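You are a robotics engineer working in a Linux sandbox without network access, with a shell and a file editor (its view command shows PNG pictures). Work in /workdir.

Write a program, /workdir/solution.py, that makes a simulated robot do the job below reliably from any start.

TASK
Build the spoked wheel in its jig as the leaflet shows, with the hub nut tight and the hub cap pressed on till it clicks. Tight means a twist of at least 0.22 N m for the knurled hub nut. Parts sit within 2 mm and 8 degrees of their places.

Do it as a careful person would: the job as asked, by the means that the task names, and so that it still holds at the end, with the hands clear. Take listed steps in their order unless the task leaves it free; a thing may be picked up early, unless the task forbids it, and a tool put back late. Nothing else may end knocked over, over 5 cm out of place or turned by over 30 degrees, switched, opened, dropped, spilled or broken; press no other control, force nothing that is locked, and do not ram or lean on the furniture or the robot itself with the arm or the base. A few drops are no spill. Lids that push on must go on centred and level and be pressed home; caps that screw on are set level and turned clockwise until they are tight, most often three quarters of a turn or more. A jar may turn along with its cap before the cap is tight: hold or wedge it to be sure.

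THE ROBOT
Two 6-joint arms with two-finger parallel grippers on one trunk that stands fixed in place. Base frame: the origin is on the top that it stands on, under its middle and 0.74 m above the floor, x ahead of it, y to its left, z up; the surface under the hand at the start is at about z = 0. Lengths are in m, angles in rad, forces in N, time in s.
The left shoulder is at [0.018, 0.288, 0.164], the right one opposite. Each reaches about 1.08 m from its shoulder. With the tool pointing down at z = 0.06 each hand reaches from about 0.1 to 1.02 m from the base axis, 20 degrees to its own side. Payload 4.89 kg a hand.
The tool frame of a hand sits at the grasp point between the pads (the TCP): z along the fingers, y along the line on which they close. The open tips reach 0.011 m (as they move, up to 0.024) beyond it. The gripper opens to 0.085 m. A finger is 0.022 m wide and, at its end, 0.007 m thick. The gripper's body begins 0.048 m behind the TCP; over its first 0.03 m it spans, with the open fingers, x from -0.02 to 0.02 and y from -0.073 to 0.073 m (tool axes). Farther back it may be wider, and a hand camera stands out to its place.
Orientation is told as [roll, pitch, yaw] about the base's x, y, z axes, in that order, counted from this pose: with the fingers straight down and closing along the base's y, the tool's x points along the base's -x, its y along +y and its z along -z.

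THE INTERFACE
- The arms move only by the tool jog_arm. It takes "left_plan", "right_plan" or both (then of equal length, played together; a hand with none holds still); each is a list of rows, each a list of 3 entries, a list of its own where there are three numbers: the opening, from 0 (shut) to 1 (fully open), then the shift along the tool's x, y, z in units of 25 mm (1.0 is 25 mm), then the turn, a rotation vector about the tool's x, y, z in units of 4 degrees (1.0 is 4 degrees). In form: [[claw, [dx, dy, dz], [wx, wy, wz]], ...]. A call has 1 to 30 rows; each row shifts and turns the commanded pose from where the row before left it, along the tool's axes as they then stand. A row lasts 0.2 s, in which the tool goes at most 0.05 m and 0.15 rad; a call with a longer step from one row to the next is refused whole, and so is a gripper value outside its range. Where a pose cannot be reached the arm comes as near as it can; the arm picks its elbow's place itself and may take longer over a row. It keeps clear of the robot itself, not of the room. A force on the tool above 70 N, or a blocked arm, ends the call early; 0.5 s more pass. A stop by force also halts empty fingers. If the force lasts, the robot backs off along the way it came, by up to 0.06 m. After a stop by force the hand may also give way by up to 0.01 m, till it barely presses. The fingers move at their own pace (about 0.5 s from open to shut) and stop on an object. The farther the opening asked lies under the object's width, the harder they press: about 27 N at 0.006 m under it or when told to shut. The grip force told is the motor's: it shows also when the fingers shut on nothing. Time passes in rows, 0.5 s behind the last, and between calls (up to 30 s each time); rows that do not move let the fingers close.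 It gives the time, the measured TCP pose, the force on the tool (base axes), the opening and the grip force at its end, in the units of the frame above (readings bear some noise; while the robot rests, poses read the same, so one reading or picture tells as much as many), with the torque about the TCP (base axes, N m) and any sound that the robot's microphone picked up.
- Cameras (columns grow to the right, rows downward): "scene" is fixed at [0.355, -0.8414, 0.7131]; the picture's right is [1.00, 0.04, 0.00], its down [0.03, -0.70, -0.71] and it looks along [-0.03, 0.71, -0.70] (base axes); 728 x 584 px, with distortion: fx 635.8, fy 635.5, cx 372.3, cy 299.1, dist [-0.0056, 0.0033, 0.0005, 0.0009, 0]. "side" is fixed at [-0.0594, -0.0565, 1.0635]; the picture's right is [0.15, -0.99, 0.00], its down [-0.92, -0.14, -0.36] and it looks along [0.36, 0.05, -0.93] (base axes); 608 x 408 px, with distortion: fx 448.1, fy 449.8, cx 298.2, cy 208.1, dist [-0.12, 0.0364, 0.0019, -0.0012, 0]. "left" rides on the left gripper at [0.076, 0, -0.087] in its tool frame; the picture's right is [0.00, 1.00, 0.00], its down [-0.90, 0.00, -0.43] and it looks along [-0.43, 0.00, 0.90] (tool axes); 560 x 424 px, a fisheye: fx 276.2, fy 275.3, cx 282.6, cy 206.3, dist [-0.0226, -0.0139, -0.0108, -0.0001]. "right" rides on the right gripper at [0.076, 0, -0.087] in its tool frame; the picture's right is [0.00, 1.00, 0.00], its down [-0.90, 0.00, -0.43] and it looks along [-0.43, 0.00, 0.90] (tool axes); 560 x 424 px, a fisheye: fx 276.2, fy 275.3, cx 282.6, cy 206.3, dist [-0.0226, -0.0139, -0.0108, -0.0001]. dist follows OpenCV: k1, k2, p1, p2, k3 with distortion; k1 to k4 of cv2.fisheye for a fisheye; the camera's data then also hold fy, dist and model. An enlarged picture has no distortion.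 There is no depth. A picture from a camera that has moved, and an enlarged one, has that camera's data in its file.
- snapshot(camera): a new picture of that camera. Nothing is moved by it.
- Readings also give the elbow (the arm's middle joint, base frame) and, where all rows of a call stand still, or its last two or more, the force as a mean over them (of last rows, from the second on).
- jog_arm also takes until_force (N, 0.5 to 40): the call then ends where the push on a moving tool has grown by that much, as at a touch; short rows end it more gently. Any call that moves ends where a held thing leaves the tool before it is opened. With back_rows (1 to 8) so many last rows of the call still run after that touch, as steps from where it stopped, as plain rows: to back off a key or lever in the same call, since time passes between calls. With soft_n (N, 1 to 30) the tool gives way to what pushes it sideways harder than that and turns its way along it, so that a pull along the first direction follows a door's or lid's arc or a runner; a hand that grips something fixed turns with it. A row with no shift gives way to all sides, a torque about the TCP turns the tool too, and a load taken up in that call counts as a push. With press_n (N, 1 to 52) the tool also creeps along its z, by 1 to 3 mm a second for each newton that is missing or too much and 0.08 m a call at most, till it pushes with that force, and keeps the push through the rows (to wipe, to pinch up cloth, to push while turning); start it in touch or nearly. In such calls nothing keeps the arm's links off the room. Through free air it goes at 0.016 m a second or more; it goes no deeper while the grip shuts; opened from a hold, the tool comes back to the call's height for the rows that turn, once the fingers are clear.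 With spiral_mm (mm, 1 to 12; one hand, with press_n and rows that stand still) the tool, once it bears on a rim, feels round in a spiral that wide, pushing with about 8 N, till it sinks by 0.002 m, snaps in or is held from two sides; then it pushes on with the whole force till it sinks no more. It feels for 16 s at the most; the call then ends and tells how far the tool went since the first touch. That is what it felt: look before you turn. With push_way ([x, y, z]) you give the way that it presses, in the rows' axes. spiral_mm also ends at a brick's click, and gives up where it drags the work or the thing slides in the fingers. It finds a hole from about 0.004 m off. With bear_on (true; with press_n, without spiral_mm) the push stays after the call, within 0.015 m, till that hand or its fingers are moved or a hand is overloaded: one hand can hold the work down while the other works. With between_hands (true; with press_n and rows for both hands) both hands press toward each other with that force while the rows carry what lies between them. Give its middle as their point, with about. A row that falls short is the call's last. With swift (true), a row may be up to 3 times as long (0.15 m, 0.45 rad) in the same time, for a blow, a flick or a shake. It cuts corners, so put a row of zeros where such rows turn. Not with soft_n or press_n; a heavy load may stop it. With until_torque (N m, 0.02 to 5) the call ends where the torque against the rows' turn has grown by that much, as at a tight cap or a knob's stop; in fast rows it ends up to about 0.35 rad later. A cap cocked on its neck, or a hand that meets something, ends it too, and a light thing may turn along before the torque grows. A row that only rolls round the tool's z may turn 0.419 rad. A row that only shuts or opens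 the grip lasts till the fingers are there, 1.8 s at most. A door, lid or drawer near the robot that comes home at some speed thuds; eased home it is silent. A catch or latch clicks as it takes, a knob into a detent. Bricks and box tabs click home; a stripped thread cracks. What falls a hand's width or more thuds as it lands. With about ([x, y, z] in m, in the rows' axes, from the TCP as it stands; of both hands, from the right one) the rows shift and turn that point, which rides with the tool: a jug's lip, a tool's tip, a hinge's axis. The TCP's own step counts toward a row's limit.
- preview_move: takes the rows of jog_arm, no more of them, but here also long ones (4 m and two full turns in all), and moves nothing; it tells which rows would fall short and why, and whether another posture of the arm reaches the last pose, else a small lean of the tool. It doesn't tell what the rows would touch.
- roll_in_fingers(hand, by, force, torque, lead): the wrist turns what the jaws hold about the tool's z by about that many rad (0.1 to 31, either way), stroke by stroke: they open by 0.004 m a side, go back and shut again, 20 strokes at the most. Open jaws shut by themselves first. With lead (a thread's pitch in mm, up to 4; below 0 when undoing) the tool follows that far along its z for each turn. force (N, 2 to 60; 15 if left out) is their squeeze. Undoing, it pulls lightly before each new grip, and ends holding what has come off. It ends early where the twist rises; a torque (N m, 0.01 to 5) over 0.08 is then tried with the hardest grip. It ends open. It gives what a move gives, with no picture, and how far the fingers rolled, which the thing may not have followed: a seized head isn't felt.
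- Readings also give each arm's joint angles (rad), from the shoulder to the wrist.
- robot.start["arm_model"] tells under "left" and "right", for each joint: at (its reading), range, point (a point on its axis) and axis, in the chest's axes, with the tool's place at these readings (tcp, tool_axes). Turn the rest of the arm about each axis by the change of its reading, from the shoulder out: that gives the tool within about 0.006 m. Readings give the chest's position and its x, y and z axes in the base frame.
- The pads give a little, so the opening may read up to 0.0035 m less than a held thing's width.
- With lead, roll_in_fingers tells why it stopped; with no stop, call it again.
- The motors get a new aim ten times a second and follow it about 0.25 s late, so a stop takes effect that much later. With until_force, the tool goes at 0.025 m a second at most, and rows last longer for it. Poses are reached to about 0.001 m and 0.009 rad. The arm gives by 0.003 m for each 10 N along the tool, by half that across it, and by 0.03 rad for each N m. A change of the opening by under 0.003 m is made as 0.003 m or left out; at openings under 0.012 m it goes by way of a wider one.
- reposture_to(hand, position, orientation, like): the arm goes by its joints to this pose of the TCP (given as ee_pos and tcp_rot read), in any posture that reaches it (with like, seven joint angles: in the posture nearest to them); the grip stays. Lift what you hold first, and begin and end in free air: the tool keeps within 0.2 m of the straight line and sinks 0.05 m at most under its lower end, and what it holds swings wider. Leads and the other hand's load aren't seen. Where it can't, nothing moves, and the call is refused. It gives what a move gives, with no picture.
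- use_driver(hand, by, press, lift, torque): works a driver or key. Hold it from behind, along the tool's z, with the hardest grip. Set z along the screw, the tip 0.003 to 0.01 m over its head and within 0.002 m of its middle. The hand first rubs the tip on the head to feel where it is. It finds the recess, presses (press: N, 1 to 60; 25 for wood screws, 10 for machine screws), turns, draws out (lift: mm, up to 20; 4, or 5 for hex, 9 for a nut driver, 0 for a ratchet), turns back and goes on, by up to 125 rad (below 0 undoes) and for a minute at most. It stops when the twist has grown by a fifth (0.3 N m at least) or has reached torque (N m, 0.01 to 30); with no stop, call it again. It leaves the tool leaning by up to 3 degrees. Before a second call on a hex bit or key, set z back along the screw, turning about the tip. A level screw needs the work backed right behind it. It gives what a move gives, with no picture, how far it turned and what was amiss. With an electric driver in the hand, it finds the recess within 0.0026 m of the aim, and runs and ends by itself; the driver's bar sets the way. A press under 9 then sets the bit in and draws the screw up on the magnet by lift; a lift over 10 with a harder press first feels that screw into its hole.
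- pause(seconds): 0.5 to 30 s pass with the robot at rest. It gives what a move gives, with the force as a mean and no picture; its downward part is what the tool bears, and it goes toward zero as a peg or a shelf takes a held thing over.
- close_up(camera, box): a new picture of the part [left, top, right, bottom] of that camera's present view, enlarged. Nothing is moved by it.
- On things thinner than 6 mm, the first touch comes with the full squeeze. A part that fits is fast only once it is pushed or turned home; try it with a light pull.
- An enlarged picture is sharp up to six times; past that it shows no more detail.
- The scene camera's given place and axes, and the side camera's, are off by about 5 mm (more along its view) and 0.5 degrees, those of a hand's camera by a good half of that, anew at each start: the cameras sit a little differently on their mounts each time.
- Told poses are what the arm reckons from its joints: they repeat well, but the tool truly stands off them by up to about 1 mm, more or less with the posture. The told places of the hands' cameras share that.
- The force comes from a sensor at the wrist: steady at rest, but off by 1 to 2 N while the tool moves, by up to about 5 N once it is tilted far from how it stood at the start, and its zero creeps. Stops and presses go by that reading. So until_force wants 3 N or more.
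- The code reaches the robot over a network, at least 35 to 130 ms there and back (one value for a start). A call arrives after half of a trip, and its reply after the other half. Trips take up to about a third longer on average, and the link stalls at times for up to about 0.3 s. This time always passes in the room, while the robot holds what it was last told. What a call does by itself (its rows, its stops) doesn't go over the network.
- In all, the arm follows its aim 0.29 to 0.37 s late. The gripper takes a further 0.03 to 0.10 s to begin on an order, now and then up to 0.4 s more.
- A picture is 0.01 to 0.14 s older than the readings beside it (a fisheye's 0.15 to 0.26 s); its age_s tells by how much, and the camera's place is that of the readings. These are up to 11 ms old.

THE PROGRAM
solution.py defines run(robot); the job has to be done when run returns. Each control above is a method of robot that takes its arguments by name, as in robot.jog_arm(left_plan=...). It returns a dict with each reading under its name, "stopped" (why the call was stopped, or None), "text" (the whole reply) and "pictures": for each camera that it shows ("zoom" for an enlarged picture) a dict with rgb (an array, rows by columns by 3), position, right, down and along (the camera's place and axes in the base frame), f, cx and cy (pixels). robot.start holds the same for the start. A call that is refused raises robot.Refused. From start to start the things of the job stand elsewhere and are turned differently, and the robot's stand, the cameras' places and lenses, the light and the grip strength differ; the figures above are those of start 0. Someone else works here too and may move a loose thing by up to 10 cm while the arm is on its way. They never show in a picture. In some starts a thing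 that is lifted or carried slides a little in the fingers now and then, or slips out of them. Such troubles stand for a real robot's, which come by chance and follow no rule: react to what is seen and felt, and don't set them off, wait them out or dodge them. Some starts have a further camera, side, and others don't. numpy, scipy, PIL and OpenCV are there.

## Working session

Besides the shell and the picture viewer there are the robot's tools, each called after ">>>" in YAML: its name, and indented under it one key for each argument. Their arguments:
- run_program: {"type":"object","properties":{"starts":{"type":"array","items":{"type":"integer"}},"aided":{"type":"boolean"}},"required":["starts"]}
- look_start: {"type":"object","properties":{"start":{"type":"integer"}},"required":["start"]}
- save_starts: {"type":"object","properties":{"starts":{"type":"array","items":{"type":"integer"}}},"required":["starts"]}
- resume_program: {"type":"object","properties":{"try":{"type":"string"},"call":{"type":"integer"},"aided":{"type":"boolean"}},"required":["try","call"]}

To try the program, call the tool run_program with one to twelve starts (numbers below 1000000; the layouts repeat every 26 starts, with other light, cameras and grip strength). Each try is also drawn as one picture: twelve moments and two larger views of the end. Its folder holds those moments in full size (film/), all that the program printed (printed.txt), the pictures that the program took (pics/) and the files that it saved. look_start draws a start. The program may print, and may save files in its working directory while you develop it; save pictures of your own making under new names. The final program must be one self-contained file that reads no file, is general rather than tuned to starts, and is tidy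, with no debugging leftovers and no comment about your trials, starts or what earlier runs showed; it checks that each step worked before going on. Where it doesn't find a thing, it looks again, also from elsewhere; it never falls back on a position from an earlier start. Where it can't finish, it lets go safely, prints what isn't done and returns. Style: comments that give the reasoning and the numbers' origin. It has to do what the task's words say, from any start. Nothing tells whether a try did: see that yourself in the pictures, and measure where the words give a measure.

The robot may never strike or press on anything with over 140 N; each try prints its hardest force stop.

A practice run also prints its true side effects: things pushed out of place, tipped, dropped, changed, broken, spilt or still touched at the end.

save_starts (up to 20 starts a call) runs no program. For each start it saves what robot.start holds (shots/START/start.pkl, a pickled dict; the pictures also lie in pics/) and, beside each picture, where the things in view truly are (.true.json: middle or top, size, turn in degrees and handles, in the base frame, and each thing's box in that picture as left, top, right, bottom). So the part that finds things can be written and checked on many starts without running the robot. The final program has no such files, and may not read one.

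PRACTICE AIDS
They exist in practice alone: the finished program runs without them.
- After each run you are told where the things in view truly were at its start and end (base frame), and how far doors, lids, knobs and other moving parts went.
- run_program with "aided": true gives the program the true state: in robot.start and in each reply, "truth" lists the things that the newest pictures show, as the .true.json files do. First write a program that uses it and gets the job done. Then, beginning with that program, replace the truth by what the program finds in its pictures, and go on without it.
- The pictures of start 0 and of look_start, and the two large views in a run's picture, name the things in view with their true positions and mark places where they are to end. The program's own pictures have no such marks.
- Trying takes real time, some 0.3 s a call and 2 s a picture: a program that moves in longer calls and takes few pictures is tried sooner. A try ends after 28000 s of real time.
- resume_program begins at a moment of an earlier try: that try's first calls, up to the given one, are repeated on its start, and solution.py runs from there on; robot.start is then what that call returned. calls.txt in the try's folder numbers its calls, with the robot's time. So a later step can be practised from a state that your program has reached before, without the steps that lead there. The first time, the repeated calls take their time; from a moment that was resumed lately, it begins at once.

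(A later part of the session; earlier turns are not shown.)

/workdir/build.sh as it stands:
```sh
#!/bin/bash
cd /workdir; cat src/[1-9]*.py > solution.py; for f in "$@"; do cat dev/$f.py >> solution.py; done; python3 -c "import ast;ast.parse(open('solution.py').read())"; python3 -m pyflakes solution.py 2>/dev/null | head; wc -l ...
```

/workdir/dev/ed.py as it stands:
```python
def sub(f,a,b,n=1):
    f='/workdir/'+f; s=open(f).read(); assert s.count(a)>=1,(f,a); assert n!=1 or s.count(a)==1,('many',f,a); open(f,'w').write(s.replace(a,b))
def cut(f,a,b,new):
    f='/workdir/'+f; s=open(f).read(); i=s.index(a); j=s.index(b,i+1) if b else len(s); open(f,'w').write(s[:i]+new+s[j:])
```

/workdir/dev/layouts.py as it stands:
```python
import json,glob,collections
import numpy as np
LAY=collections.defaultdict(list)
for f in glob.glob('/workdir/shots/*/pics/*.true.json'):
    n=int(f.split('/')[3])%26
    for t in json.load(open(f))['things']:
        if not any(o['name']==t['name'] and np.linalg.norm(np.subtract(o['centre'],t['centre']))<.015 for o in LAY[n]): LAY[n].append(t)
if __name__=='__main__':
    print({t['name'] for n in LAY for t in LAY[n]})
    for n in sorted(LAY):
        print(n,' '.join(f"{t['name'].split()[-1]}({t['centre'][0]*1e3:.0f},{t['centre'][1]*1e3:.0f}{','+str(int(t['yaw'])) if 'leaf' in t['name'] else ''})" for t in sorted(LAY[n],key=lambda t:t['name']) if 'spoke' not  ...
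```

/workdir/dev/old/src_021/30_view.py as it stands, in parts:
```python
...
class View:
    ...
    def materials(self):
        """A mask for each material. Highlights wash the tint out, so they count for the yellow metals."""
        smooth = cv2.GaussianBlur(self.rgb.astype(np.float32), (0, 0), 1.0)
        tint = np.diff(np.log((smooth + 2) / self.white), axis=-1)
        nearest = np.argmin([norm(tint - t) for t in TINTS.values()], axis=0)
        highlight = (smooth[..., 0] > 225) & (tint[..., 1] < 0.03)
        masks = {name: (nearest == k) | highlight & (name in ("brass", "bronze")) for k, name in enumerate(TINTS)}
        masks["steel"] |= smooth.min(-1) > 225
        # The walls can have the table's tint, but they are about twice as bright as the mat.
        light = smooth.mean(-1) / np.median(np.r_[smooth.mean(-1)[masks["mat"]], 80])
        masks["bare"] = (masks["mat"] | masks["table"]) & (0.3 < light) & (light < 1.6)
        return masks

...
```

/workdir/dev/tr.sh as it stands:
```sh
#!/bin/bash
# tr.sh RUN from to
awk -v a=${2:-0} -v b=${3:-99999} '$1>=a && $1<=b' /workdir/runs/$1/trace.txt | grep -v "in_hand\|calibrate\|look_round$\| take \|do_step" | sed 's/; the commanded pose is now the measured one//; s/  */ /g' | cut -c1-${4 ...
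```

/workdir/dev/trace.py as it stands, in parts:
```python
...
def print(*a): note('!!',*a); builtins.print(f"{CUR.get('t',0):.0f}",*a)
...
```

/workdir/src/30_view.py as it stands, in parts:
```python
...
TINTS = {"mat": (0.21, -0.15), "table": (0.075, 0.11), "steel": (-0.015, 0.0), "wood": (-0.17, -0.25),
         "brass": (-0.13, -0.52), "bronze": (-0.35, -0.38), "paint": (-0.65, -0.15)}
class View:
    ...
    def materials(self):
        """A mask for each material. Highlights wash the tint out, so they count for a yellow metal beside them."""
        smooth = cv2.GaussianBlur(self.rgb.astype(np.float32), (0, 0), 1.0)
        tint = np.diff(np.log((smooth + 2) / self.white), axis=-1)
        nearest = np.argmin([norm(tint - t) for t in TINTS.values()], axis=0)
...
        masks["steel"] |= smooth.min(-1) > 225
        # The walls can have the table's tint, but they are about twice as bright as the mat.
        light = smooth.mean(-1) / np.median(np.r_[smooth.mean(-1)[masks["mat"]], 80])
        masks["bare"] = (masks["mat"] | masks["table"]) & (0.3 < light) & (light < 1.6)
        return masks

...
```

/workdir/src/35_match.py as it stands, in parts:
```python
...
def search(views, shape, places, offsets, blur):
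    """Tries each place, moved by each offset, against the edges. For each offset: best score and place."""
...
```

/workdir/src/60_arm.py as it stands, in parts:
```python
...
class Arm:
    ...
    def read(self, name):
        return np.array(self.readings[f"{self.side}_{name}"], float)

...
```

View /workdir/view/s.jpg

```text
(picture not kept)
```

```bash
cd /workdir && cat > /tmp/e9.py <<'E'
exec(open('/workdir/dev/ed.py').read())
sub('src/30_view.py','''        highlight = (smooth[..., 0] > 225) & (tint[..., 1] < 0.03)
        masks = {name: (nearest == k) | highlight & (name in ("brass", "bronze")) for k, name in enumerate(TINTS)}
''','''        masks = {name: nearest == k for k, name in enumerate(TINTS)}
        highlight, patch = (smooth[..., 0] > 225) & (tint[..., 1] < 0.03), np.ones((int(0.03 * self.focal[0]),) * 2)
        for name in ("brass", "bronze"):
            masks[name] |= highlight & (cv2.dilate(np.uint8(masks[name] & ~highlight), patch) > 0)
''')
sub('src/30_view.py','so they count for the yellow metals."""','so they count for a yellow metal beside them."""')
E
python3 /tmp/e9.py; cat dev/t4.py; (python3 dev/t13.py 024_start23:22,123,129 2>&1 | cut -c1-260) &  python3 dev/t13.py 024_start23:147,166,172,520 2>&1 | cut -c1-260; wait
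```

```text
exec(open('dev/common.py').read())
exec(open('dev/layouts.py').read().split("if __name__")[0])
cv2.setNumThreads(1)
for r in sys.argv[1:]:
    n=int(r.split('start')[1])%26; L=log(r)
    if r.startswith('019'): V=[oldview(e,white=white_of(e['pic']['rgb'])) for e in L if e['tag']=='wide']
    else:
        m=next(e['mount'] for e in L if e['hand']=='right' and e['tag'] not in('survey','calibrate')); V=[newview({**e,'mount':m}) for e in L[:5]]
    t=time.time(); B=Bench(V); B.find_missing(V,B.rim[:3,3],.65); out=[]
    for p in B.parts:
        x=min([x for x in LAY[n] if x['name'].endswith(p.kind.name)],key=lambda x:norm(p.middle-x['centre']))
        if norm(p.middle-x['centre'])>.011 or abs(tilt_of(p.place)-np.radians(x['tilt']))>.2 or (p.kind is SPOKE and abs(wrap(yaw_of(p.place)-np.radians(x['yaw'])))>.2): out.append((p.kind.name,p.middle,round(tilt_of(p.place),1)))
    print(r,len(B.parts),out,round(time.time()-t))
024_start23 147 1s [] 
024_start23 166 7s [(0.66, 83), (0.51, 67), (0.47, 95), (0.4, 65), (0.38, 151), (0.31, 163)] bush [ 368. -201.    9.] None None 
024_start23 172 0s [] 
024_start23 520 8s [(0.72, 83), (0.59, 79), (0.5, 101), (0.5, 92), (0.47, 140), (0.39, 147)] bush [ 368. -197.    9.] None None 
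024_start23 22 7s [(0.7, 83), (0.44, 58), (0.4, 83), (0.35, 88), (0.34, 98), (0.24, 98)] bush [ 369. -196.    9.] None None 
024_start23 123 7s [(0.69, 83), (0.69, 83), (0.45, 138), (0.42, 83), (0.38, 63), (0.22, 157)] bush [ 369. -196.    9.] None None 
024_start23 129 7s [(0.65, 83), (0.51, 74), (0.42, 73), (0.35, 96), (0.27, 129), (0.26, 180)] bush [ 369. -196.    9.] None None 
```

```bash
cd /workdir && (python3 dev/t4.py 021_start{0,1,10,11,13,14,17,21} 2>&1 | cut -c1-200) & cd /workdir; python3 dev/t4.py 021_start{23,24,4,8} 024_start{11,13,23,5} 2>&1 | cut -c1-200; wait; dev/tr.sh 024_start23 380 640 | grep -v "touch False" | head -50
```

```text
021_start0 16 [] 24
021_start1 16 [] 27
021_start10 16 [] 23
021_start11 16 [] 23
021_start13 16 [] 27
021_start14 16 [] 24
021_start17 16 [] 24
021_start21 16 [] 29
021_start23 15 [] 42
021_start24 16 [] 28
021_start4 16 [] 23
021_start8 16 [] 33
024_start11 16 [] 24
024_start13 16 [] 24
024_start23 15 [] 43
024_start5 16 [] 27
 384.4 #57 look_at ring [507.5 244.2 0. ] yaw 44.1 tilt 0.0 sup 0.92 
 393.7 * jog_arm 217 {} | stopped in row 4 (right hand): the held thing left the tool | None [507.7 244. 122.4] [-0.3, 0.1, -0.4] [-0.03, -0.06, -0.02] 0.0455
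 393.7 !! ring: the ring slipped out of the fingers
 393.7 look_round 
 404.9 strays #59 [507.4 244.3 20. ] gone [] new ['ring [520.7 257.5 8.2] yaw 44 tilt 0'] [0.86, 0.86, 0.63, 0.62] 15s
 424.2 #64 look_at ring [521.5 257.4 0. ] yaw 44.1 tilt 0.0 sup 0.93 
 433.0 took right [521.5 257.4 21.7] yaw -45.9 tilt 0.0 None cost -0.1 op 0.056 20.2
 436.6 inhand [ 0.4 0.6 -0.8] [-0. -0.1 0.2]
 436.6 #66 look_at_wheel RIM [306. -34.8 0. ] yaw 0.3 tilt 0.0 sup 0.91 
 436.6 #67 look_at_wheel hub [306.4 -34.9 14.5] yaw 0.1 tilt 0.0 sup 0.87 
 443.5 touch True [-0. 0.3 4. ] F [-0.2 0.1 -1.3]
 443.5 seated [306.2 -34.6 32. ] yaw 36.6 tilt 0.3 short 1.0
 447.8 #68 check_seat ring [306.2 -34.6 31. ] yaw 36.7 tilt 0.0 sup 0.85 
 453.7 #69 look_at spoke [ 173.5 -181.4 20. ] yaw 25.4 tilt 0.0 sup 0.93 
 461.1 * jog_arm 260 {} | stopped in row 4 (right hand): the held thing left the tool | None [ 154.9 -190.9 140.9] [0.2, -0.4, 0.3] [0.02, -0.01, -0.04] 0.0029
 461.1 !! upper spoke 1: the spoke slipped out of the fingers
 461.1 look_round 
 471.5 strays #71 [ 155. -190.8 20. ] gone [] new ['spoke [ 147.9 -194.3 21.9] yaw 26 tilt 1'] [0.99, 0.67, 0.59, 0.49] 14s
 489.0 #76 look_at spoke [ 179.9 -178.1 19.8] yaw 25.7 tilt 1.3 sup 0.94 
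 489.0 #76 look_at spoke [ 180. -178. 19.2] yaw 25.7 tilt 1.4 sup 1.00 
 498.3 took right [ 148.1 -194. 42. ] yaw 26.1 tilt 15.0 None cost 0.9 op 0.0101 15.3
 501.1 inhand [-0.3 0.5 -0.1] [0. 0. 0.]
 501.1 #78 look_at_wheel RIM [305.8 -34.7 0. ] yaw 0.3 tilt 0.0 sup 0.88 
 501.1 #79 look_at_wheel ring [305.7 -33.8 31. ] yaw 36.7 tilt 0.0 sup 0.82 
 506.5 touch True [-0.3 -0.1 3.2] F [0.4 0.2 1.3]
 506.5 seated [383. 22.3 43.3] yaw 35.7 tilt 0.2 short 0.1
 510.8 #80 check_seat spoke [382.7 22.3 43.2] yaw 35.7 tilt 0.0 sup 0.94 
 515.2 #81 look_at spoke [ 190. -217.9 20. ] yaw 23.7 tilt 0.0 sup 0.93 
 522.9 took right [ 157.1 -232.4 42.4] yaw 23.7 tilt 14.3 None cost 0.9 op 0.0101 13.8
 527.5 inhand [-0.1 0.3 0.1] [0. 0. 0.5]
 527.5 #83 look_at_wheel RIM [305.8 -35. 0. ] yaw 0.3 tilt 0.0 sup 0.86 
 527.5 #84 look_at_wheel ring [305.3 -34.3 31. ] yaw 36.7 tilt 0.0 sup 0.84 
 532.8 touch True [-0.1 0.3 3.7] F [-0.1 0. 2. ]
 532.8 seated [275.3 56.5 43.8] yaw 108.3 tilt 0.2 short 0.6
 537.2 #85 check_seat spoke [275. 56.3 43.2] yaw 108.6 tilt 0.0 sup 0.95 
 578.8 mount [ 1. 1.3 -7.1] [-0.5 0.5 0.6]
 591.3 #90 look_at spoke [ 236.8 -324. 20. ] yaw 25.5 tilt 0.0 sup 0.97 
 598.4 * jog_arm 345 {} | stopped in row 4 (left hand): the held thing left the tool | None [ 204.5 -340.1 140.6] [-0.2, 0.9, 0.5] [-0.15, -0.02, 0.01] 0.0023
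 598.4 !! upper spoke 3: the spoke slipped out of the fingers
 598.4 look_round 
 609.7 strays #92 [ 204.3 -340.3 20. ] gone [] new ['spoke [ 204.6 -341.3 20.3] yaw 27 tilt 1'] [0.95, 0.94, 0.49, 0.38] 34s
```

```bash
cd /workdir && ./build.sh trace && cat > dev/score.py <<'E'
import sys,glob,os
for r in sorted(glob.glob(f'/workdir/runs/{sys.argv[1]}_*')): print(r.split('/')[-1],os.listdir(r))
E
python3 dev/score.py 024 | head -2
```

```text
1944 solution.py
024_start11 ['film', 'calls.txt', 'solution.py', 'bench.pkl', 'trace.txt', 'printed.txt', 'pics', 'log.pkl', 'film.png']
024_start13 ['film', 'calls.txt', 'solution.py', 'bench.pkl', 'trace.txt', 'printed.txt', 'pics', 'log.pkl', 'film.png']
```

>>> run_program:
  starts: [23,2,3,7,9,12,14,21]

```text
start 23: the program ran to its end; ended at 898 s after 535 calls; force stops 0; side effects: none; picture: runs/025_start23/film.png
truly, at the start (base frame, m): wheel hub middle [0.327, 0.371, 0.031], turned 96.0 degrees; slotted hub ring middle [0.508, 0.244, 0.008], turned 98.0 degrees; hub cover middle [0.415, -0.201, 0.005], turned -103.0 degrees; steel spoke middle [0.216, 0.278, 0.022], turned 3.0 degrees; steel spoke middle [0.219, 0.239, 0.022], turned 3.0 degrees; steel spoke middle [0.222, 0.2, 0.022], turned 5.0 degrees; steel spoke middle [0.225, 0.162, 0.022], turned 6.0 degrees; steel spoke middle [0.228, 0.123, 0.022], turned 4.0 degrees; steel spoke middle [0.141, -0.197, 0.022], turned 25.0 degrees; steel spoke middle [0.157, -0.233, 0.022], turned 24.0 degrees; steel spoke middle [0.173, -0.268, 0.022], turned 23.0 degrees; steel spoke middle [0.189, -0.304, 0.022], turned 24.0 degrees; steel spoke middle [0.205, -0.339, 0.022], turned 25.0 degrees; flanged axle bush middle [0.369,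 -0.196, 0.009], turned 123.0 degrees; knurled hub nut middle [0.382, -0.391, 0.006], turned -138.0 degrees; domed hub cap middle [0.293, -0.432, 0.012], turned -83.0 degrees
truly, at the end (base frame, m): wheel hub middle [0.306, -0.034, 0.046], turned 57.0 degrees; slotted hub ring middle [0.306, -0.034, 0.04], turned 90.0 degrees; hub cover middle [0.305, -0.034, 0.052], turned -103.0 degrees; steel spoke middle [0.257, -0.001, 0.029], turned 146.0 degrees; steel spoke middle [0.323, 0.023, 0.029], turned 73.0 degrees; steel spoke middle [0.367, -0.033, 0.029], turned 0.0 degrees; steel spoke middle [0.258, -0.071, 0.029], turned -143.0 degrees; steel spoke middle [0.326, -0.092, 0.029], turned -71.0 degrees; steel spoke middle [0.354, 0.001, 0.046], turned 36.0 degrees; steel spoke middle [0.355, -0.07, 0.046], turned -35.0 degrees; steel spoke middle [0.287, -0.093, 0.046], turned -107.0 degrees; steel spoke middle [0.245, -0.035, 0.046], turned -178.0 degrees; steel spoke middle [0.287, 0.022, 0.046], turned 109.0 degrees; flanged axle bush middle [0.306, -0.034, 0.067], turned -129.0 degrees; knurled hub nut middle [0.306, -0.034, 0.062], turned -130.0 degrees; domed hub cap middle [0.306, -0.034, 0.081], turned -59.0 degrees
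800 bush: the bush slipped out of the fingers
898 The wheel is built, the nut is tight and the cap has clicked.
898 END left 0 cpu 121 refusals 0

start 2: the program ran to its end; ended at 576 s after 400 calls; force stops 0; side effects: none; picture: runs/025_start2/film.png
truly, at the start (base frame, m): wheel hub middle [0.389, 0.129, 0.031], turned -29.0 degrees; slotted hub ring middle [0.432, 0.276, 0.008], turned -118.0 degrees; hub cover middle [0.321, -0.47, 0.005], turned 83.0 degrees; steel spoke middle [0.269, 0.294, 0.022], turned 2.0 degrees; steel spoke middle [0.271, 0.255, 0.022], turned 3.0 degrees; steel spoke middle [0.274, 0.216, 0.022], turned 4.0 degrees; steel spoke middle [0.276, 0.177, 0.022], turned 5.0 degrees; steel spoke middle [0.279, 0.138, 0.022], turned 4.0 degrees; steel spoke middle [0.267, -0.222, 0.022], turned 1.0 degrees; steel spoke middle [0.266, -0.261, 0.022], turned -1.0 degrees; steel spoke middle [0.266, -0.3, 0.022], turned -2.0 degrees; steel spoke middle [0.266, -0.339, 0.022], turned -1.0 degrees; steel spoke middle [0.265, -0.378, 0.022], turned 1.0 degrees; flanged axle bush middle [0.414, -0.374, 0.018], turned 128.0 degrees; knurled hub nut middle [0.087, -0.189, 0.006], turned 56.0 degrees; domed hub cap middle [0.162, -0.256, 0.012], turned 154.0 degrees
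truly, at the end (base frame, m): wheel hub middle [0.306, -0.035, 0.046], turned -18.0 degrees; slotted hub ring middle [0.306, -0.034, 0.04], turned -125.0 degrees; hub cover middle [0.369, -0.029, 0.036], turned 155.0 degrees; steel spoke middle [0.257, -0.07, 0.029], turned -144.0 degrees; steel spoke middle [0.355, 0.001, 0.046], turned 35.0 degrees; steel spoke middle [0.288, 0.022, 0.046], turned 108.0 degrees; steel spoke middle [0.325, -0.092, 0.029], turned -72.0 degrees; steel spoke middle [0.258, 0.001, 0.029], turned 144.0 degrees; steel spoke middle [0.325, 0.023, 0.029], turned 72.0 degrees; steel spoke middle [0.367, -0.034, 0.029], turned 0.0 degrees; steel spoke middle [0.355, -0.07, 0.046], turned -37.0 degrees; steel spoke middle [0.288, -0.092, 0.046], turned -108.0 degrees; steel spoke middle [0.246, -0.034, 0.046], turned -180.0 degrees; flanged axle bush middle [0.414, -0.374, 0.018], turned 128.0 degrees; knurled hub nut middle [0.087, -0.189, 0.006], turned 56.0 degrees; domed hub cap middle [0.162, -0.256, 0.012], turned 154.0 degrees
270 ring: the ring was not between the fingers as they closed
492 cover: the cover slipped out of the fingers
502 cover: the cover seems to lie where no hand can get at it
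518 cover: the cover seems to lie where no hand can get at it
534 cover: the cover seems to lie where no hand can get at it
549 cover: the cover seems to lie where no hand can get at it
566 cover: the cover seems to lie where no hand can get at it
576 Not done: cover, nut, bush, cap
576 END left 4 cpu 127 refusals 0

start 3: the program ran to its end; ended at 814 s after 455 calls; force stops 0; side effects: none; picture: runs/025_start3/film.png
truly, at the start (base frame, m): wheel hub middle [0.409, 0.386, 0.031], turned -97.0 degrees; slotted hub ring middle [0.289, 0.215, 0.008], turned -69.0 degrees; hub cover middle [0.548, -0.385, 0.005], turned 59.0 degrees; steel spoke middle [0.166, 0.3, 0.022], turned 9.0 degrees; steel spoke middle [0.173, 0.261, 0.022], turned 9.0 degrees; steel spoke middle [0.179, 0.223, 0.022], turned 11.0 degrees; steel spoke middle [0.186, 0.184, 0.022], turned 12.0 degrees; steel spoke middle [0.193, 0.146, 0.022], turned 11.0 degrees; steel spoke middle [0.249, -0.212, 0.022], turned -14.0 degrees; steel spoke middle [0.239, -0.249, 0.022], turned -16.0 degrees; steel spoke middle [0.229, -0.287, 0.022], turned -17.0 degrees; steel spoke middle [0.218, -0.324, 0.022], turned -16.0 degrees; steel spoke middle [0.208, -0.362, 0.022], turned -14.0 degrees; flanged axle bush middle [0.407, -0.354, 0.018], turned 110.0 degrees; knurled hub nut middle [0.561, -0.275, 0.006], turned -69.0 degrees; domed hub cap middle [0.344, -0.242, 0.012], turned 147.0 degrees
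truly, at the end (base frame, m): wheel hub middle [0.306, -0.035, 0.046], turned -162.0 degrees; slotted hub ring middle [0.307, -0.036, 0.04], turned -53.0 degrees; hub cover middle [0.306, -0.035, 0.052], turned 74.0 degrees; steel spoke middle [0.256, -0.071, 0.029], turned -145.0 degrees; steel spoke middle [0.354, 0.0, 0.046], turned 36.0 degrees; steel spoke middle [0.324, -0.092, 0.029], turned -73.0 degrees; steel spoke middle [0.257, 0.0, 0.029], turned 144.0 degrees; steel spoke middle [0.324, 0.022, 0.029], turned 72.0 degrees; steel spoke middle [0.365, -0.036, 0.029], turned 0.0 degrees; steel spoke middle [0.287, 0.022, 0.046], turned 108.0 degrees; steel spoke middle [0.245, -0.036, 0.046], turned 180.0 degrees; steel spoke middle [0.354, -0.071, 0.046], turned -37.0 degrees; steel spoke middle [0.287, -0.093, 0.046], turned -109.0 degrees; flanged axle bush middle [0.306, -0.036, 0.067], turned 159.0 degrees; knurled hub nut middle [0.306, -0.035, 0.062], turned -37.0 degrees; domed hub cap middle [0.306, -0.035, 0.081], turned -169.0 degrees
89 hub: the hub was not between the fingers as they closed
814 The wheel is built, the nut is tight and the cap has clicked.
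814 END left 0 cpu 98 refusals 0

start 7: the program ran to its end; ended at 960 s after 484 calls; force stops 0; side effects: none; picture: runs/025_start7/film.png
truly, at the start (base frame, m): wheel hub middle [0.358, 0.211, 0.031], turned -40.0 degrees; slotted hub ring middle [0.366, 0.314, 0.008], turned 166.0 degrees; hub cover middle [0.396, -0.52, 0.005], turned 44.0 degrees; steel spoke middle [0.201, 0.233, 0.022], turned 5.0 degrees; steel spoke middle [0.206, 0.194, 0.022], turned 6.0 degrees; steel spoke middle [0.21, 0.155, 0.022], turned 7.0 degrees; steel spoke middle [0.215, 0.117, 0.022], turned 8.0 degrees; steel spoke middle [0.219, 0.078, 0.022], turned 7.0 degrees; steel spoke middle [0.275, -0.249, 0.022], turned -4.0 degrees; steel spoke middle [0.272, -0.288, 0.022], turned -6.0 degrees; steel spoke middle [0.268, -0.327, 0.022], turned -7.0 degrees; steel spoke middle [0.264, -0.365, 0.022], turned -6.0 degrees; steel spoke middle [0.26, -0.404, 0.022], turned -4.0 degrees; flanged axle bush middle [0.377, -0.302, 0.018], turned 141.0 degrees; knurled hub nut middle [0.413, -0.24, 0.006], turned 144.0 degrees; domed hub cap middle [0.463, -0.437, 0.012], turned 43.0 degrees
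truly, at the end (base frame, m): wheel hub middle [0.306, -0.085, 0.046], turned -92.0 degrees; slotted hub ring middle [0.306, -0.084, 0.04], turned 160.0 degrees; hub cover middle [0.307, -0.085, 0.052], turned 110.0 degrees; steel spoke middle [0.257, -0.12, 0.029], turned -144.0 degrees; steel spoke middle [0.355, -0.05, 0.046], turned 36.0 degrees; steel spoke middle [0.324, -0.142, 0.029], turned -73.0 degrees; steel spoke middle [0.257, -0.049, 0.029], turned 144.0 degrees; steel spoke middle [0.325, -0.028, 0.029], turned 73.0 degrees; steel spoke middle [0.365, -0.085, 0.029], turned 0.0 degrees; steel spoke middle [0.245, -0.084, 0.046], turned -179.0 degrees; steel spoke middle [0.288, -0.028, 0.046], turned 109.0 degrees; steel spoke middle [0.286, -0.142, 0.046], turned -108.0 degrees; steel spoke middle [0.354, -0.121, 0.046], turned -37.0 degrees; flanged axle bush middle [0.306, -0.085, 0.067], turned -168.0 degrees; knurled hub nut middle [0.306, -0.085, 0.062], turned 152.0 degrees; domed hub cap middle [0.306, -0.085, 0.081], turned 111.0 degrees
865 bush: the bush won't go into its seat
960 The wheel is built, the nut is tight and the cap has clicked.
960 END left 0 cpu 92 refusals 0

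start 9: the program ran to its end; ended at 780 s after 446 calls; force stops 0; side effects: none; picture: runs/025_start9/film.png
truly, at the start (base frame, m): wheel hub middle [0.376, 0.262, 0.031], turned -137.0 degrees; slotted hub ring middle [0.364, 0.14, 0.008], turned 7.0 degrees; hub cover middle [0.356, -0.253, 0.005], turned 92.0 degrees; steel spoke middle [0.182, 0.274, 0.022], turned 23.0 degrees; steel spoke middle [0.198, 0.238, 0.022], turned 23.0 degrees; steel spoke middle [0.214, 0.202, 0.022], turned 25.0 degrees; steel spoke middle [0.23, 0.167, 0.022], turned 26.0 degrees; steel spoke middle [0.246, 0.131, 0.022], turned 24.0 degrees; steel spoke middle [0.218, -0.257, 0.022], turned 17.0 degrees; steel spoke middle [0.229, -0.295, 0.022], turned 15.0 degrees; steel spoke middle [0.24, -0.333, 0.022], turned 14.0 degrees; steel spoke middle [0.25, -0.37, 0.022], turned 15.0 degrees; steel spoke middle [0.261, -0.408, 0.022], turned 17.0 degrees; flanged axle bush middle [0.2, -0.502, 0.018], turned 141.0 degrees; knurled hub nut middle [0.377, -0.446, 0.006], turned -3.0 degrees; domed hub cap middle [0.491, -0.377, 0.012], turned -89.0 degrees
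truly, at the end (base frame, m): wheel hub middle [0.306, -0.085, 0.046], turned -165.0 degrees; slotted hub ring middle [0.306, -0.085, 0.04], turned 15.0 degrees; hub cover middle [0.306, -0.085, 0.052], turned 89.0 degrees; steel spoke middle [0.257, -0.12, 0.029], turned -143.0 degrees; steel spoke middle [0.324, -0.143, 0.029], turned -71.0 degrees; steel spoke middle [0.258, -0.049, 0.029], turned 145.0 degrees; steel spoke middle [0.325, -0.027, 0.029], turned 73.0 degrees; steel spoke middle [0.367, -0.085, 0.029], turned 1.0 degrees; steel spoke middle [0.356, -0.049, 0.046], turned 37.0 degrees; steel spoke middle [0.288, -0.027, 0.046], turned 109.0 degrees; steel spoke middle [0.287, -0.142, 0.046], turned -107.0 degrees; steel spoke middle [0.355, -0.121, 0.046], turned -35.0 degrees; steel spoke middle [0.246, -0.084, 0.046], turned -179.0 degrees; flanged axle bush middle [0.306, -0.085, 0.067], turned 165.0 degrees; knurled hub nut middle [0.306, -0.085, 0.062], turned -4.0 degrees; domed hub cap middle [0.306, -0.085, 0.081], turned -89.0 degrees
780 The wheel is built, the nut is tight and the cap has clicked.
780 END left 0 cpu 85 refusals 0

start 12: the program ran to its end; ended at 979 s after 483 calls; force stops 0; side effects: none; picture: runs/025_start12/film.png
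truly, at the start (base frame, m): wheel hub middle [0.38, 0.221, 0.031], turned -90.0 degrees; slotted hub ring middle [0.371, 0.338, 0.008], turned -73.0 degrees; hub cover middle [0.101, -0.202, 0.005], turned -19.0 degrees; steel spoke middle [0.236, 0.287, 0.022], turned 6.0 degrees; steel spoke middle [0.241, 0.248, 0.022], turned 6.0 degrees; steel spoke middle [0.246, 0.21, 0.022], turned 8.0 degrees; steel spoke middle [0.25, 0.171, 0.022], turned 8.0 degrees; steel spoke middle [0.255, 0.132, 0.022], turned 7.0 degrees; steel spoke middle [0.256, -0.219, 0.022], turned 1.0 degrees; steel spoke middle [0.256, -0.258, 0.022], turned 0.0 degrees; steel spoke middle [0.256, -0.297, 0.022], turned -1.0 degrees; steel spoke middle [0.256, -0.336, 0.022], turned 0.0 degrees; steel spoke middle [0.256, -0.375, 0.022], turned 1.0 degrees; flanged axle bush middle [0.419, -0.358, 0.018], turned 145.0 degrees; knurled hub nut middle [0.484, -0.389, 0.006], turned -93.0 degrees; domed hub cap middle [0.426, -0.411, 0.012], turned 9.0 degrees
truly, at the end (base frame, m): wheel hub middle [0.306, -0.035, 0.046], turned -92.0 degrees; slotted hub ring middle [0.306, -0.035, 0.04], turned -56.0 degrees; hub cover middle [0.306, -0.035, 0.052], turned 3.0 degrees; steel spoke middle [0.366, -0.035, 0.029], turned 0.0 degrees; steel spoke middle [0.325, 0.022, 0.029], turned 72.0 degrees; steel spoke middle [0.258, 0.001, 0.029], turned 144.0 degrees; steel spoke middle [0.257, -0.07, 0.029], turned -144.0 degrees; steel spoke middle [0.324, -0.093, 0.029], turned -71.0 degrees; steel spoke middle [0.355, 0.0, 0.046], turned 36.0 degrees; steel spoke middle [0.288, 0.023, 0.046], turned 108.0 degrees; steel spoke middle [0.287, -0.092, 0.046], turned -108.0 degrees; steel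 spoke middle [0.246, -0.034, 0.046], turned -180.0 degrees; steel spoke middle [0.355, -0.071, 0.046], turned -36.0 degrees; flanged axle bush middle [0.306, -0.035, 0.067], turned 152.0 degrees; knurled hub nut middle [0.306, -0.035, 0.062], turned -162.0 degrees; domed hub cap middle [0.306, -0.035, 0.081], turned 31.0 degrees
891 bush: the bush won't go into its seat
979 The wheel is built, the nut is tight and the cap has clicked.
979 END left 0 cpu 102 refusals 0

start 14: the program ran to its end; ended at 950 s after 528 calls; force stops 0; side effects: none; picture: runs/025_start14/film.png
truly, at the start (base frame, m): wheel hub middle [0.301, 0.236, 0.031], turned 3.0 degrees; slotted hub ring middle [0.369, 0.12, 0.008], turned -29.0 degrees; hub cover middle [-0.01, -0.202, 0.005], turned 132.0 degrees; steel spoke middle [0.142, 0.253, 0.022], turned -4.0 degrees; steel spoke middle [0.14, 0.214, 0.022], turned -4.0 degrees; steel spoke middle [0.138, 0.175, 0.022], turned -3.0 degrees; steel spoke middle [0.136, 0.136, 0.022], turned -2.0 degrees; steel spoke middle [0.133, 0.097, 0.022], turned -3.0 degrees; steel spoke middle [0.215, -0.259, 0.022], turned -1.0 degrees; steel spoke middle [0.214, -0.298, 0.022], turned -2.0 degrees; steel spoke middle [0.213, -0.337, 0.022], turned -3.0 degrees; steel spoke middle [0.212, -0.376, 0.022], turned -2.0 degrees; steel spoke middle [0.21, -0.415, 0.022], turned -1.0 degrees; flanged axle bush middle [0.404, -0.367, 0.018], turned -136.0 degrees; knurled hub nut middle [0.214, -0.486, 0.006], turned -17.0 degrees; domed hub cap middle [0.34, -0.284, 0.012], turned -154.0 degrees
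truly, at the end (base frame, m): wheel hub middle [0.256, -0.085, 0.046], turned -21.0 degrees; slotted hub ring middle [0.256, -0.085, 0.04], turned -57.0 degrees; hub cover middle [0.256, -0.085, 0.052], turned 175.0 degrees; steel spoke middle [0.317, -0.086, 0.029], turned 1.0 degrees; steel spoke middle [0.275, -0.028, 0.029], turned 72.0 degrees; steel spoke middle [0.207, -0.12, 0.029], turned -144.0 degrees; steel spoke middle [0.274, -0.143, 0.029], turned -71.0 degrees; steel spoke middle [0.208, -0.049, 0.029], turned 144.0 degrees; steel spoke middle [0.306, -0.05, 0.046], turned 36.0 degrees; steel spoke middle [0.238, -0.028, 0.046], turned 108.0 degrees; steel spoke middle [0.196, -0.084, 0.046], turned -179.0 degrees; steel spoke middle [0.236, -0.142, 0.046], turned -107.0 degrees; steel spoke middle [0.305, -0.121, 0.046], turned -35.0 degrees; flanged axle bush middle [0.256, -0.085, 0.067], turned -136.0 degrees; knurled hub nut middle [0.256, -0.085, 0.062], turned -15.0 degrees; domed hub cap middle [0.256, -0.085, 0.081], turned -155.0 degrees
409 upper spoke 3: the spoke slipped out of the fingers
505 upper spoke 3: the spoke slipped out of the fingers
950 The wheel is built, the nut is tight and the cap has clicked.
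950 END left 0 cpu 100 refusals 2

start 21: the program ran to its end; ended at 845 s after 546 calls; force stops 0; side effects: none; picture: runs/025_start21/film.png
truly, at the start (base frame, m): wheel hub middle [0.321, 0.379, 0.031], turned 86.0 degrees; slotted hub ring middle [0.278, 0.244, 0.008], turned -155.0 degrees; hub cover middle [0.596, -0.203, 0.005], turned 49.0 degrees; steel spoke middle [0.098, 0.289, 0.022], turned 23.0 degrees; steel spoke middle [0.114, 0.254, 0.022], turned 23.0 degrees; steel spoke middle [0.13, 0.218, 0.022], turned 25.0 degrees; steel spoke middle [0.146, 0.183, 0.022], turned 26.0 degrees; steel spoke middle [0.162, 0.147, 0.022], turned 24.0 degrees; steel spoke middle [0.225, -0.213, 0.022], turned -10.0 degrees; steel spoke middle [0.217, -0.251, 0.022], turned -12.0 degrees; steel spoke middle [0.21, -0.29, 0.022], turned -13.0 degrees; steel spoke middle [0.202, -0.328, 0.022], turned -12.0 degrees; steel spoke middle [0.195, -0.366, 0.022], turned -10.0 degrees; flanged axle bush middle [0.319, -0.252, 0.018], turned 40.0 degrees; knurled hub nut middle [0.54, -0.357, 0.006], turned -102.0 degrees; domed hub cap middle [0.478, -0.391, 0.012], turned 85.0 degrees
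truly, at the end (base frame, m): wheel hub middle [0.306, -0.035, 0.046], turned 52.0 degrees; slotted hub ring middle [0.306, -0.035, 0.04], turned -128.0 degrees; hub cover middle [0.306, -0.035, 0.052], turned 68.0 degrees; steel spoke middle [0.288, 0.022, 0.046], turned 108.0 degrees; steel spoke middle [0.257, -0.07, 0.029], turned -144.0 degrees; steel spoke middle [0.324, -0.092, 0.029], turned -72.0 degrees; steel spoke middle [0.257, 0.001, 0.029], turned 144.0 degrees; steel spoke middle [0.325, 0.022, 0.029], turned 72.0 degrees; steel spoke middle [0.366, -0.036, 0.029], turned 0.0 degrees; steel spoke middle [0.356, -0.001, 0.046], turned 37.0 degrees; steel spoke middle [0.287, -0.092, 0.046], turned -108.0 degrees; steel spoke middle [0.354, -0.071, 0.046], turned -36.0 degrees; steel spoke middle [0.246, -0.034, 0.046], turned -180.0 degrees; flanged axle bush middle [0.306, -0.035, 0.067], turned 62.0 degrees; knurled hub nut middle [0.306, -0.035, 0.062], turned -73.0 degrees; domed hub cap middle [0.306, -0.035, 0.081], turned 154.0 degrees
742 cap: the cap was not between the fingers as they closed
753 cap: the cap seems to lie where no hand can get at it
783 cap: the cap is not where it was seen
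845 The wheel is built, the nut is tight and the cap has clicked.
845 END left 0 cpu 103 refusals 43
```

```bash
cd /workdir; dev/tr.sh 025_start2 478 505; echo; dev/tr.sh 025_start7 700 930 250 | sed -n '/look_at bush/,$p' | head -40; echo;  dev/tr.sh 025_start21 730 830 | head -30
```

```text
 484.3 touch False [0.2 0.1 1. ] F [ 0. -0.6 0.5]
 487.5 took right [ 321.4 -470.7 21.3] yaw -105.0 tilt 0.0 None cost 0.2 op 0.0556 25.8
 491.7 * jog_arm 323 {} | stopped in row 17 (right hand): the held thing left the tool | None [341.9 -44.6 144. ] [0.3, -0.7, -0.1] [0.14, 0.04, -0.02] 0.0468
 491.7 !! cover: the cover slipped out of the fingers
 491.7 look_round 
 501.9 strays #78 [342.1 -44.7 20. ] gone [] new ['cover [369.9 -29.2 35.1] yaw 120 tilt 2'] [0.67, 0.66, 0.44, 0.43] 6s
 501.9 !! cover: the cover seems to lie where no hand can get at it
 501.9 look_round 

 739.3 #83 look_at bush [ 378.2 -302.4 0. ] yaw 0.0 tilt 0.0 sup 0.98 
 744.0 touch False [ 0.1 -0.2 0.3] F [-0.8 0.3 -0.3]
 747.1 took right [ 378.2 -302.4 53.1] yaw 0.0 tilt 0.0 None cost -0.2 op 0.0208 21.5
 749.8 inhand [ 0.1 0.1 -0.8] [ 0. 0. -0.]
 749.8 #85 look_at_wheel hub [306. -84.3 14.5] yaw -0.5 tilt 0.0 sup 0.95 
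 753.1 touch True [ 0.9 0.2 30.6] F [-0.6 0.6 0.7]
 770.5 * jog_arm 402 {'press_n': 10, 'spiral_mm': 3} | None | None [308.3 -83.9 123.4] [-1.9, 3.5, 6.7] [-0.03, -0.01, -0.02] 0.0208
 781.1 * jog_arm 403 {'press_n': 10, 'spiral_mm': 3} | stopped in row 5 (right hand): it sank and bears again, or is held from two sides | None [307.8 -81.2 113.7] [0.0, -0.6, 0.8] [0.0, -0.13, 0.02] 0.0204
 783.7 inhand [-1.1 0. -8.2] [ 0.1 8. -0.1]
 783.7 #87 look_at_wheel hub [306.1 -84.2 14.5] yaw -0.5 tilt 0.0 sup 0.93 
 787.2 touch True [ 0.2 0.6 30.2] F [-0.6 0.4 0.4]
 804.6 * jog_arm 411 {'press_n': 10, 'spiral_mm': 3} | None | None [303.5 -86.7 114.2] [2.0, 0.2, 6.8] [0.0, -0.05, 0.0] 0.0204
 821.6 * jog_arm 412 {'press_n': 10, 'spiral_mm': 3} | None | None [303.5 -85. 106.4] [2.9, -3.3, 7.2] [-0.09, -0.2, 0.02] 0.0204
 825.3 inhand [ -3.2 -0.1 -12.6] [ 0.3 8.5 -0.5]
 825.3 #89 look_at_wheel hub [306. -84.3 14.5] yaw -0.5 tilt 0.0 sup 0.87 
 828.9 touch True [ 0.1 0.2 30.5] F [-0.3 0.7 0. ]
 843.1 * jog_arm 421 {'press_n': 10, 'spiral_mm': 3} | stopped in row 5 (right hand): it sank and bears again, or is held from two sides | None [300.9 -86.6 102.4] [1.1, -0.4, -0.3] [-0.1, -0.19, -0.04] 0.0204
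 860.6 * jog_arm 422 {'press_n': 10, 'spiral_mm': 3} | None | None [300.2 -90.5 100. ] [-9.2, -0.1, 9.5] [0.01, 0.03, 0.04] 0.0199
 865.2 !! bush: the bush won't go into its seat
 865.2 set_down
 871.5 touch True [ 0.8 0.3 11.6] F [-0.2 0.8 0.9]
 878.0 #90 look_at bush [347.2 127.2 0. ] yaw 59.7 tilt 0.0 sup 0.99 
 882.9 touch False [0.7 0.5 0.1] F [-0.6 0.2 0. ]
 886.7 took right [347.2 127.2 53.1] yaw 59.7 tilt 0.0 None cost -0.4 op 0.0208 21.5
 889.4 inhand [ 0.3 0.2 -0.4] [-0. -0. 0.]
 889.4 #92 look_at_wheel hub [307.2 -83.9 14.5] yaw -0.5 tilt 0.0 sup 0.89 
 892.9 touch True [ 0.4 -0. 30.2] F [-0.7 0.6 -0.1]
 907.5 * jog_arm 446 {'press_n': 10, 'spiral_mm': 3} | stopped in row 5 (right hand): it sank and bears again, or is held from two sides | None [307.2 -84.2 101. ] [-0.3, 0.4, 1.3] [-0.01, -0.13, 0.02] 0.0208
 907.5 seated [306.9 -84.1 48.1] yaw 44.5 tilt 0.3 short -0.4
 911.7 #93 check_seat bush [306.9 -84. 48.5] yaw 44.8 tilt 0.0 sup 0.99 
 916.8 #94 look_at cap [ 463.8 -436.9 -0. ] yaw 0.0 tilt 0.0 sup 0.91 
 922.2 touch False [ 0.5 -0. 0.2] F [-0.5 0.5 0.1]
 926.0 took right [ 463.8 -436.9 28.4] yaw -15.0 tilt 0.0 None cost -0.4 op 0.0312 21.0

 732.3 #87 look_at cap [ 478.7 -391.1 -0. ] yaw 0.0 tilt 0.0 sup 0.95 
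 737.5 touch False [ 0.1 0. -0.2] F [ 0.4 -0.5 0.2]
 742.0 !! cap: the cap was not between the fingers as they closed
 742.0 look_round 
 753.1 strays #89 [ 478.7 -391.1 20. ] gone [] new ['cap [ 475.2 -443.6 1.2] yaw 129 tilt 166'] [0.63, 0.61, 0.58, 0.53] 8s
 753.1 !! cap: the cap seems to lie where no hand can get at it
 753.1 look_round 
 771.1 strays #95 [ 475.2 -443.6 20. ] gone [] new ['cap [ 472.3 -442.6 6.5] yaw -150 tilt 67'] [0.62, 0.61, 0.61, 0.44] 8s
 783.3 #100 look_at cap [ 475.2 -437.4 2.5] yaw -99.1 tilt 66.9 sup 0.29 
 783.3 #100 look_at cap [ 474.8 -437.2 2.5] yaw -99.0 tilt 66.7 sup 0.30 
 783.3 !! cap: the cap is not where it was seen
 783.3 look_round 
 793.4 strays #102 [ 472.3 -442.6 20. ] gone [] new ['cap [ 473.4 -442.6 10.3] yaw 0 tilt 0'] [0.69, 0.66, 0.65, 0.61] 8s
 806.0 #107 look_at cap [ 473.6 -442.4 -0. ] yaw 0.0 tilt 0.0 sup 0.97 
 812.2 touch False [0. 0.3 0.2] F [0. 0.5 0.3]
 815.7 took right [ 473.6 -442.4 28.4] yaw -120.0 tilt 0.0 None cost -0.3 op 0.0316 28.2
 820.2 inhand [-0.1 0.4 -0.3] [-0. -0. 0.]
 820.2 #109 look_at_wheel bush [306.8 -35.3 48.5] yaw 22.4 tilt 0.0 sup 0.99 
 824.4 touch True [0.2 0.1 3.6] F [ 0. -0.1 0.9]
 824.4 seated [307. -35.3 71.1] yaw 67.4 tilt 0.2 short 0.6
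 828.2 #110 check_seat cap [306.5 -35.3 70.5] yaw 67.4 tilt 0.0 sup 0.99 
 828.2 press_cap cap [306.5 -35.3 70.5] yaw 67.4 tilt 0.0
```

```bash
cd /workdir && cat > dev/t14.py <<'E'
import glob,re,sys,collections
S=collections.defaultdict(list)
for a in sys.argv[1:]:
  for f in sorted(glob.glob(f'runs/{a}_*/trace.txt')):
    kind=None; ev=None
    for l in open(f):
        if 'do_step' in l: kind=re.sub(r' \d+$','',l.split('do_step')[1].strip())
        elif 'inhand' in l and ev is None: ev=[]
        elif ev is not None and 'touch' in l:
            x,y,z=map(float,re.search(r'\[(.*?)\]',l).group(1).split()); ev.append(f'{z-3:.0f}')
        elif ev is not None and 'spiral' in l: ev.append('S' if 'sank' in l else 's')
        elif ev is not None and ('seated' in l or '!!' in l): S[kind].append(','.join(ev)+('' if 'seated' in l else '!')); ev=None
for k,v in S.items(): print(k,dict(collections.Counter(v)))
E
python3 dev/t14.py 021 024 025; grep -h "touch" runs/025_start{9,3}/trace.txt | sed 's/.*touch//' | head -40 | cut -c1-30 | paste - - - -
```

```text
hub {'0': 5, '1': 19}
lower spoke {'1': 45, '0': 60, '2': 7, '2,S': 2, '3,S,S': 1, '10,S': 1, '4,S': 1, '7,S': 1, '3,S': 1}
ring {'1': 23, '0': 1}
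upper spoke {'0': 58, '13,S,S': 1, '-1': 1, '3,S': 1, '1': 25, '7,S': 4, '-0': 6, '8,S': 1, '2,s': 1, '-2': 1, '2,S': 1, '4,S': 3, '8,s': 1, '2': 6, '!': 1}
cover {'0': 9, '5,S': 1, '1': 6, '2': 1, '15,S': 1}
nut {'0': 12, '1': 5, '2,S': 1}
bush {'27,S,S': 2, '27,S': 6, '0': 2, '1': 5, '29,S': 1, '28,S': 1, '29,S,s,24,s,S,28,s,s!': 1, '28,s,S,27,s,s,28,S,s!': 1}
cap {'0': 6, '1': 8, '17,S,S,-0': 1, '5,S': 1, '17,S': 1}
 False [ 0.6  0.7 -0.3] F [-0.	 True [-0.3 -0.1  4. ] F [-0.2	 False [ 0.4 -0.2  0.4] F [ 0.	 True [0.  0.2 3.4] F [-0.1 -0
 False [-0.3  0.7 -0.2] F [ 0.	 True [0.3 0.7 3.9] F [-0.1  0	 False [ 0.1 -0.3  0. ] F [ 0.	 True [ 0.1 -0.2  4.2] F [0.4 
 False [-0.4  0.1 -0.1] F [ 0.	 True [0.3 0.1 4. ] F [-0.4 -0	 False [-0.4 -0.3 -0. ] F [ 0.	 True [0.2 0.2 3.3] F [-0.2 -0
 False [-0.4  0.5 -0.8] F [ 0.	 True [-0.   0.5  4.1] F [-0.2	 False [ 0.   0.3 -0.2] F [ 0.	 True [0.1 0.  3.7] F [ 0.5 -0
 False [ 0.9 -0.3  0.3] F [ 0.	 True [0.4 0.2 3.4] F [-1.1  0	 False [ 0.1  0.3 -0.2] F [ 0.	 True [-0.4 -0.4  4.9] F [ 0.5
 False [-0.  -0.3 -1. ] F [0.3	 True [ 0.2 -0.2  3.1] F [-0.2	 False [0.6 0.4 0.4] F [ 0.1 -	 True [ 0.4 -0.7  3.3] F [ 0.7
 False [-0.   0.1 -0.6] F [0.2	 True [0.3 0.2 3.4] F [-0.1  0	 False [-0.4 -0.2 -0.9] F [0.5	 True [-0.4 -0.4  3.5] F [0.1 
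 True [ 0.1 -0.6  7.6] F [ 0.8	 False [ 1.  -0.6 -0.1] F [-0.	 True [ 0.1 -0.5  5.9] F [-0.4	 False [ 0.1  0.3 -0.1] F [1.2
 True [-0.2 -0.7 15. ] F [0.9 	 False [ 0.3 -0.  -0.2] F [0.7	 True [-0.1  0.2  3.7] F [0.3 	 False [ 1.1 -0.7 -0.1] F [-0.
 True [ 0.3  0.6 19.8] F [0.3 	 True [-0.6  0.6  3.5] F [0.6 	 False [-0.   1.3 -0.6] F [ 0.	 False [0.4 0.4 0.9] F [0.4 0.
```

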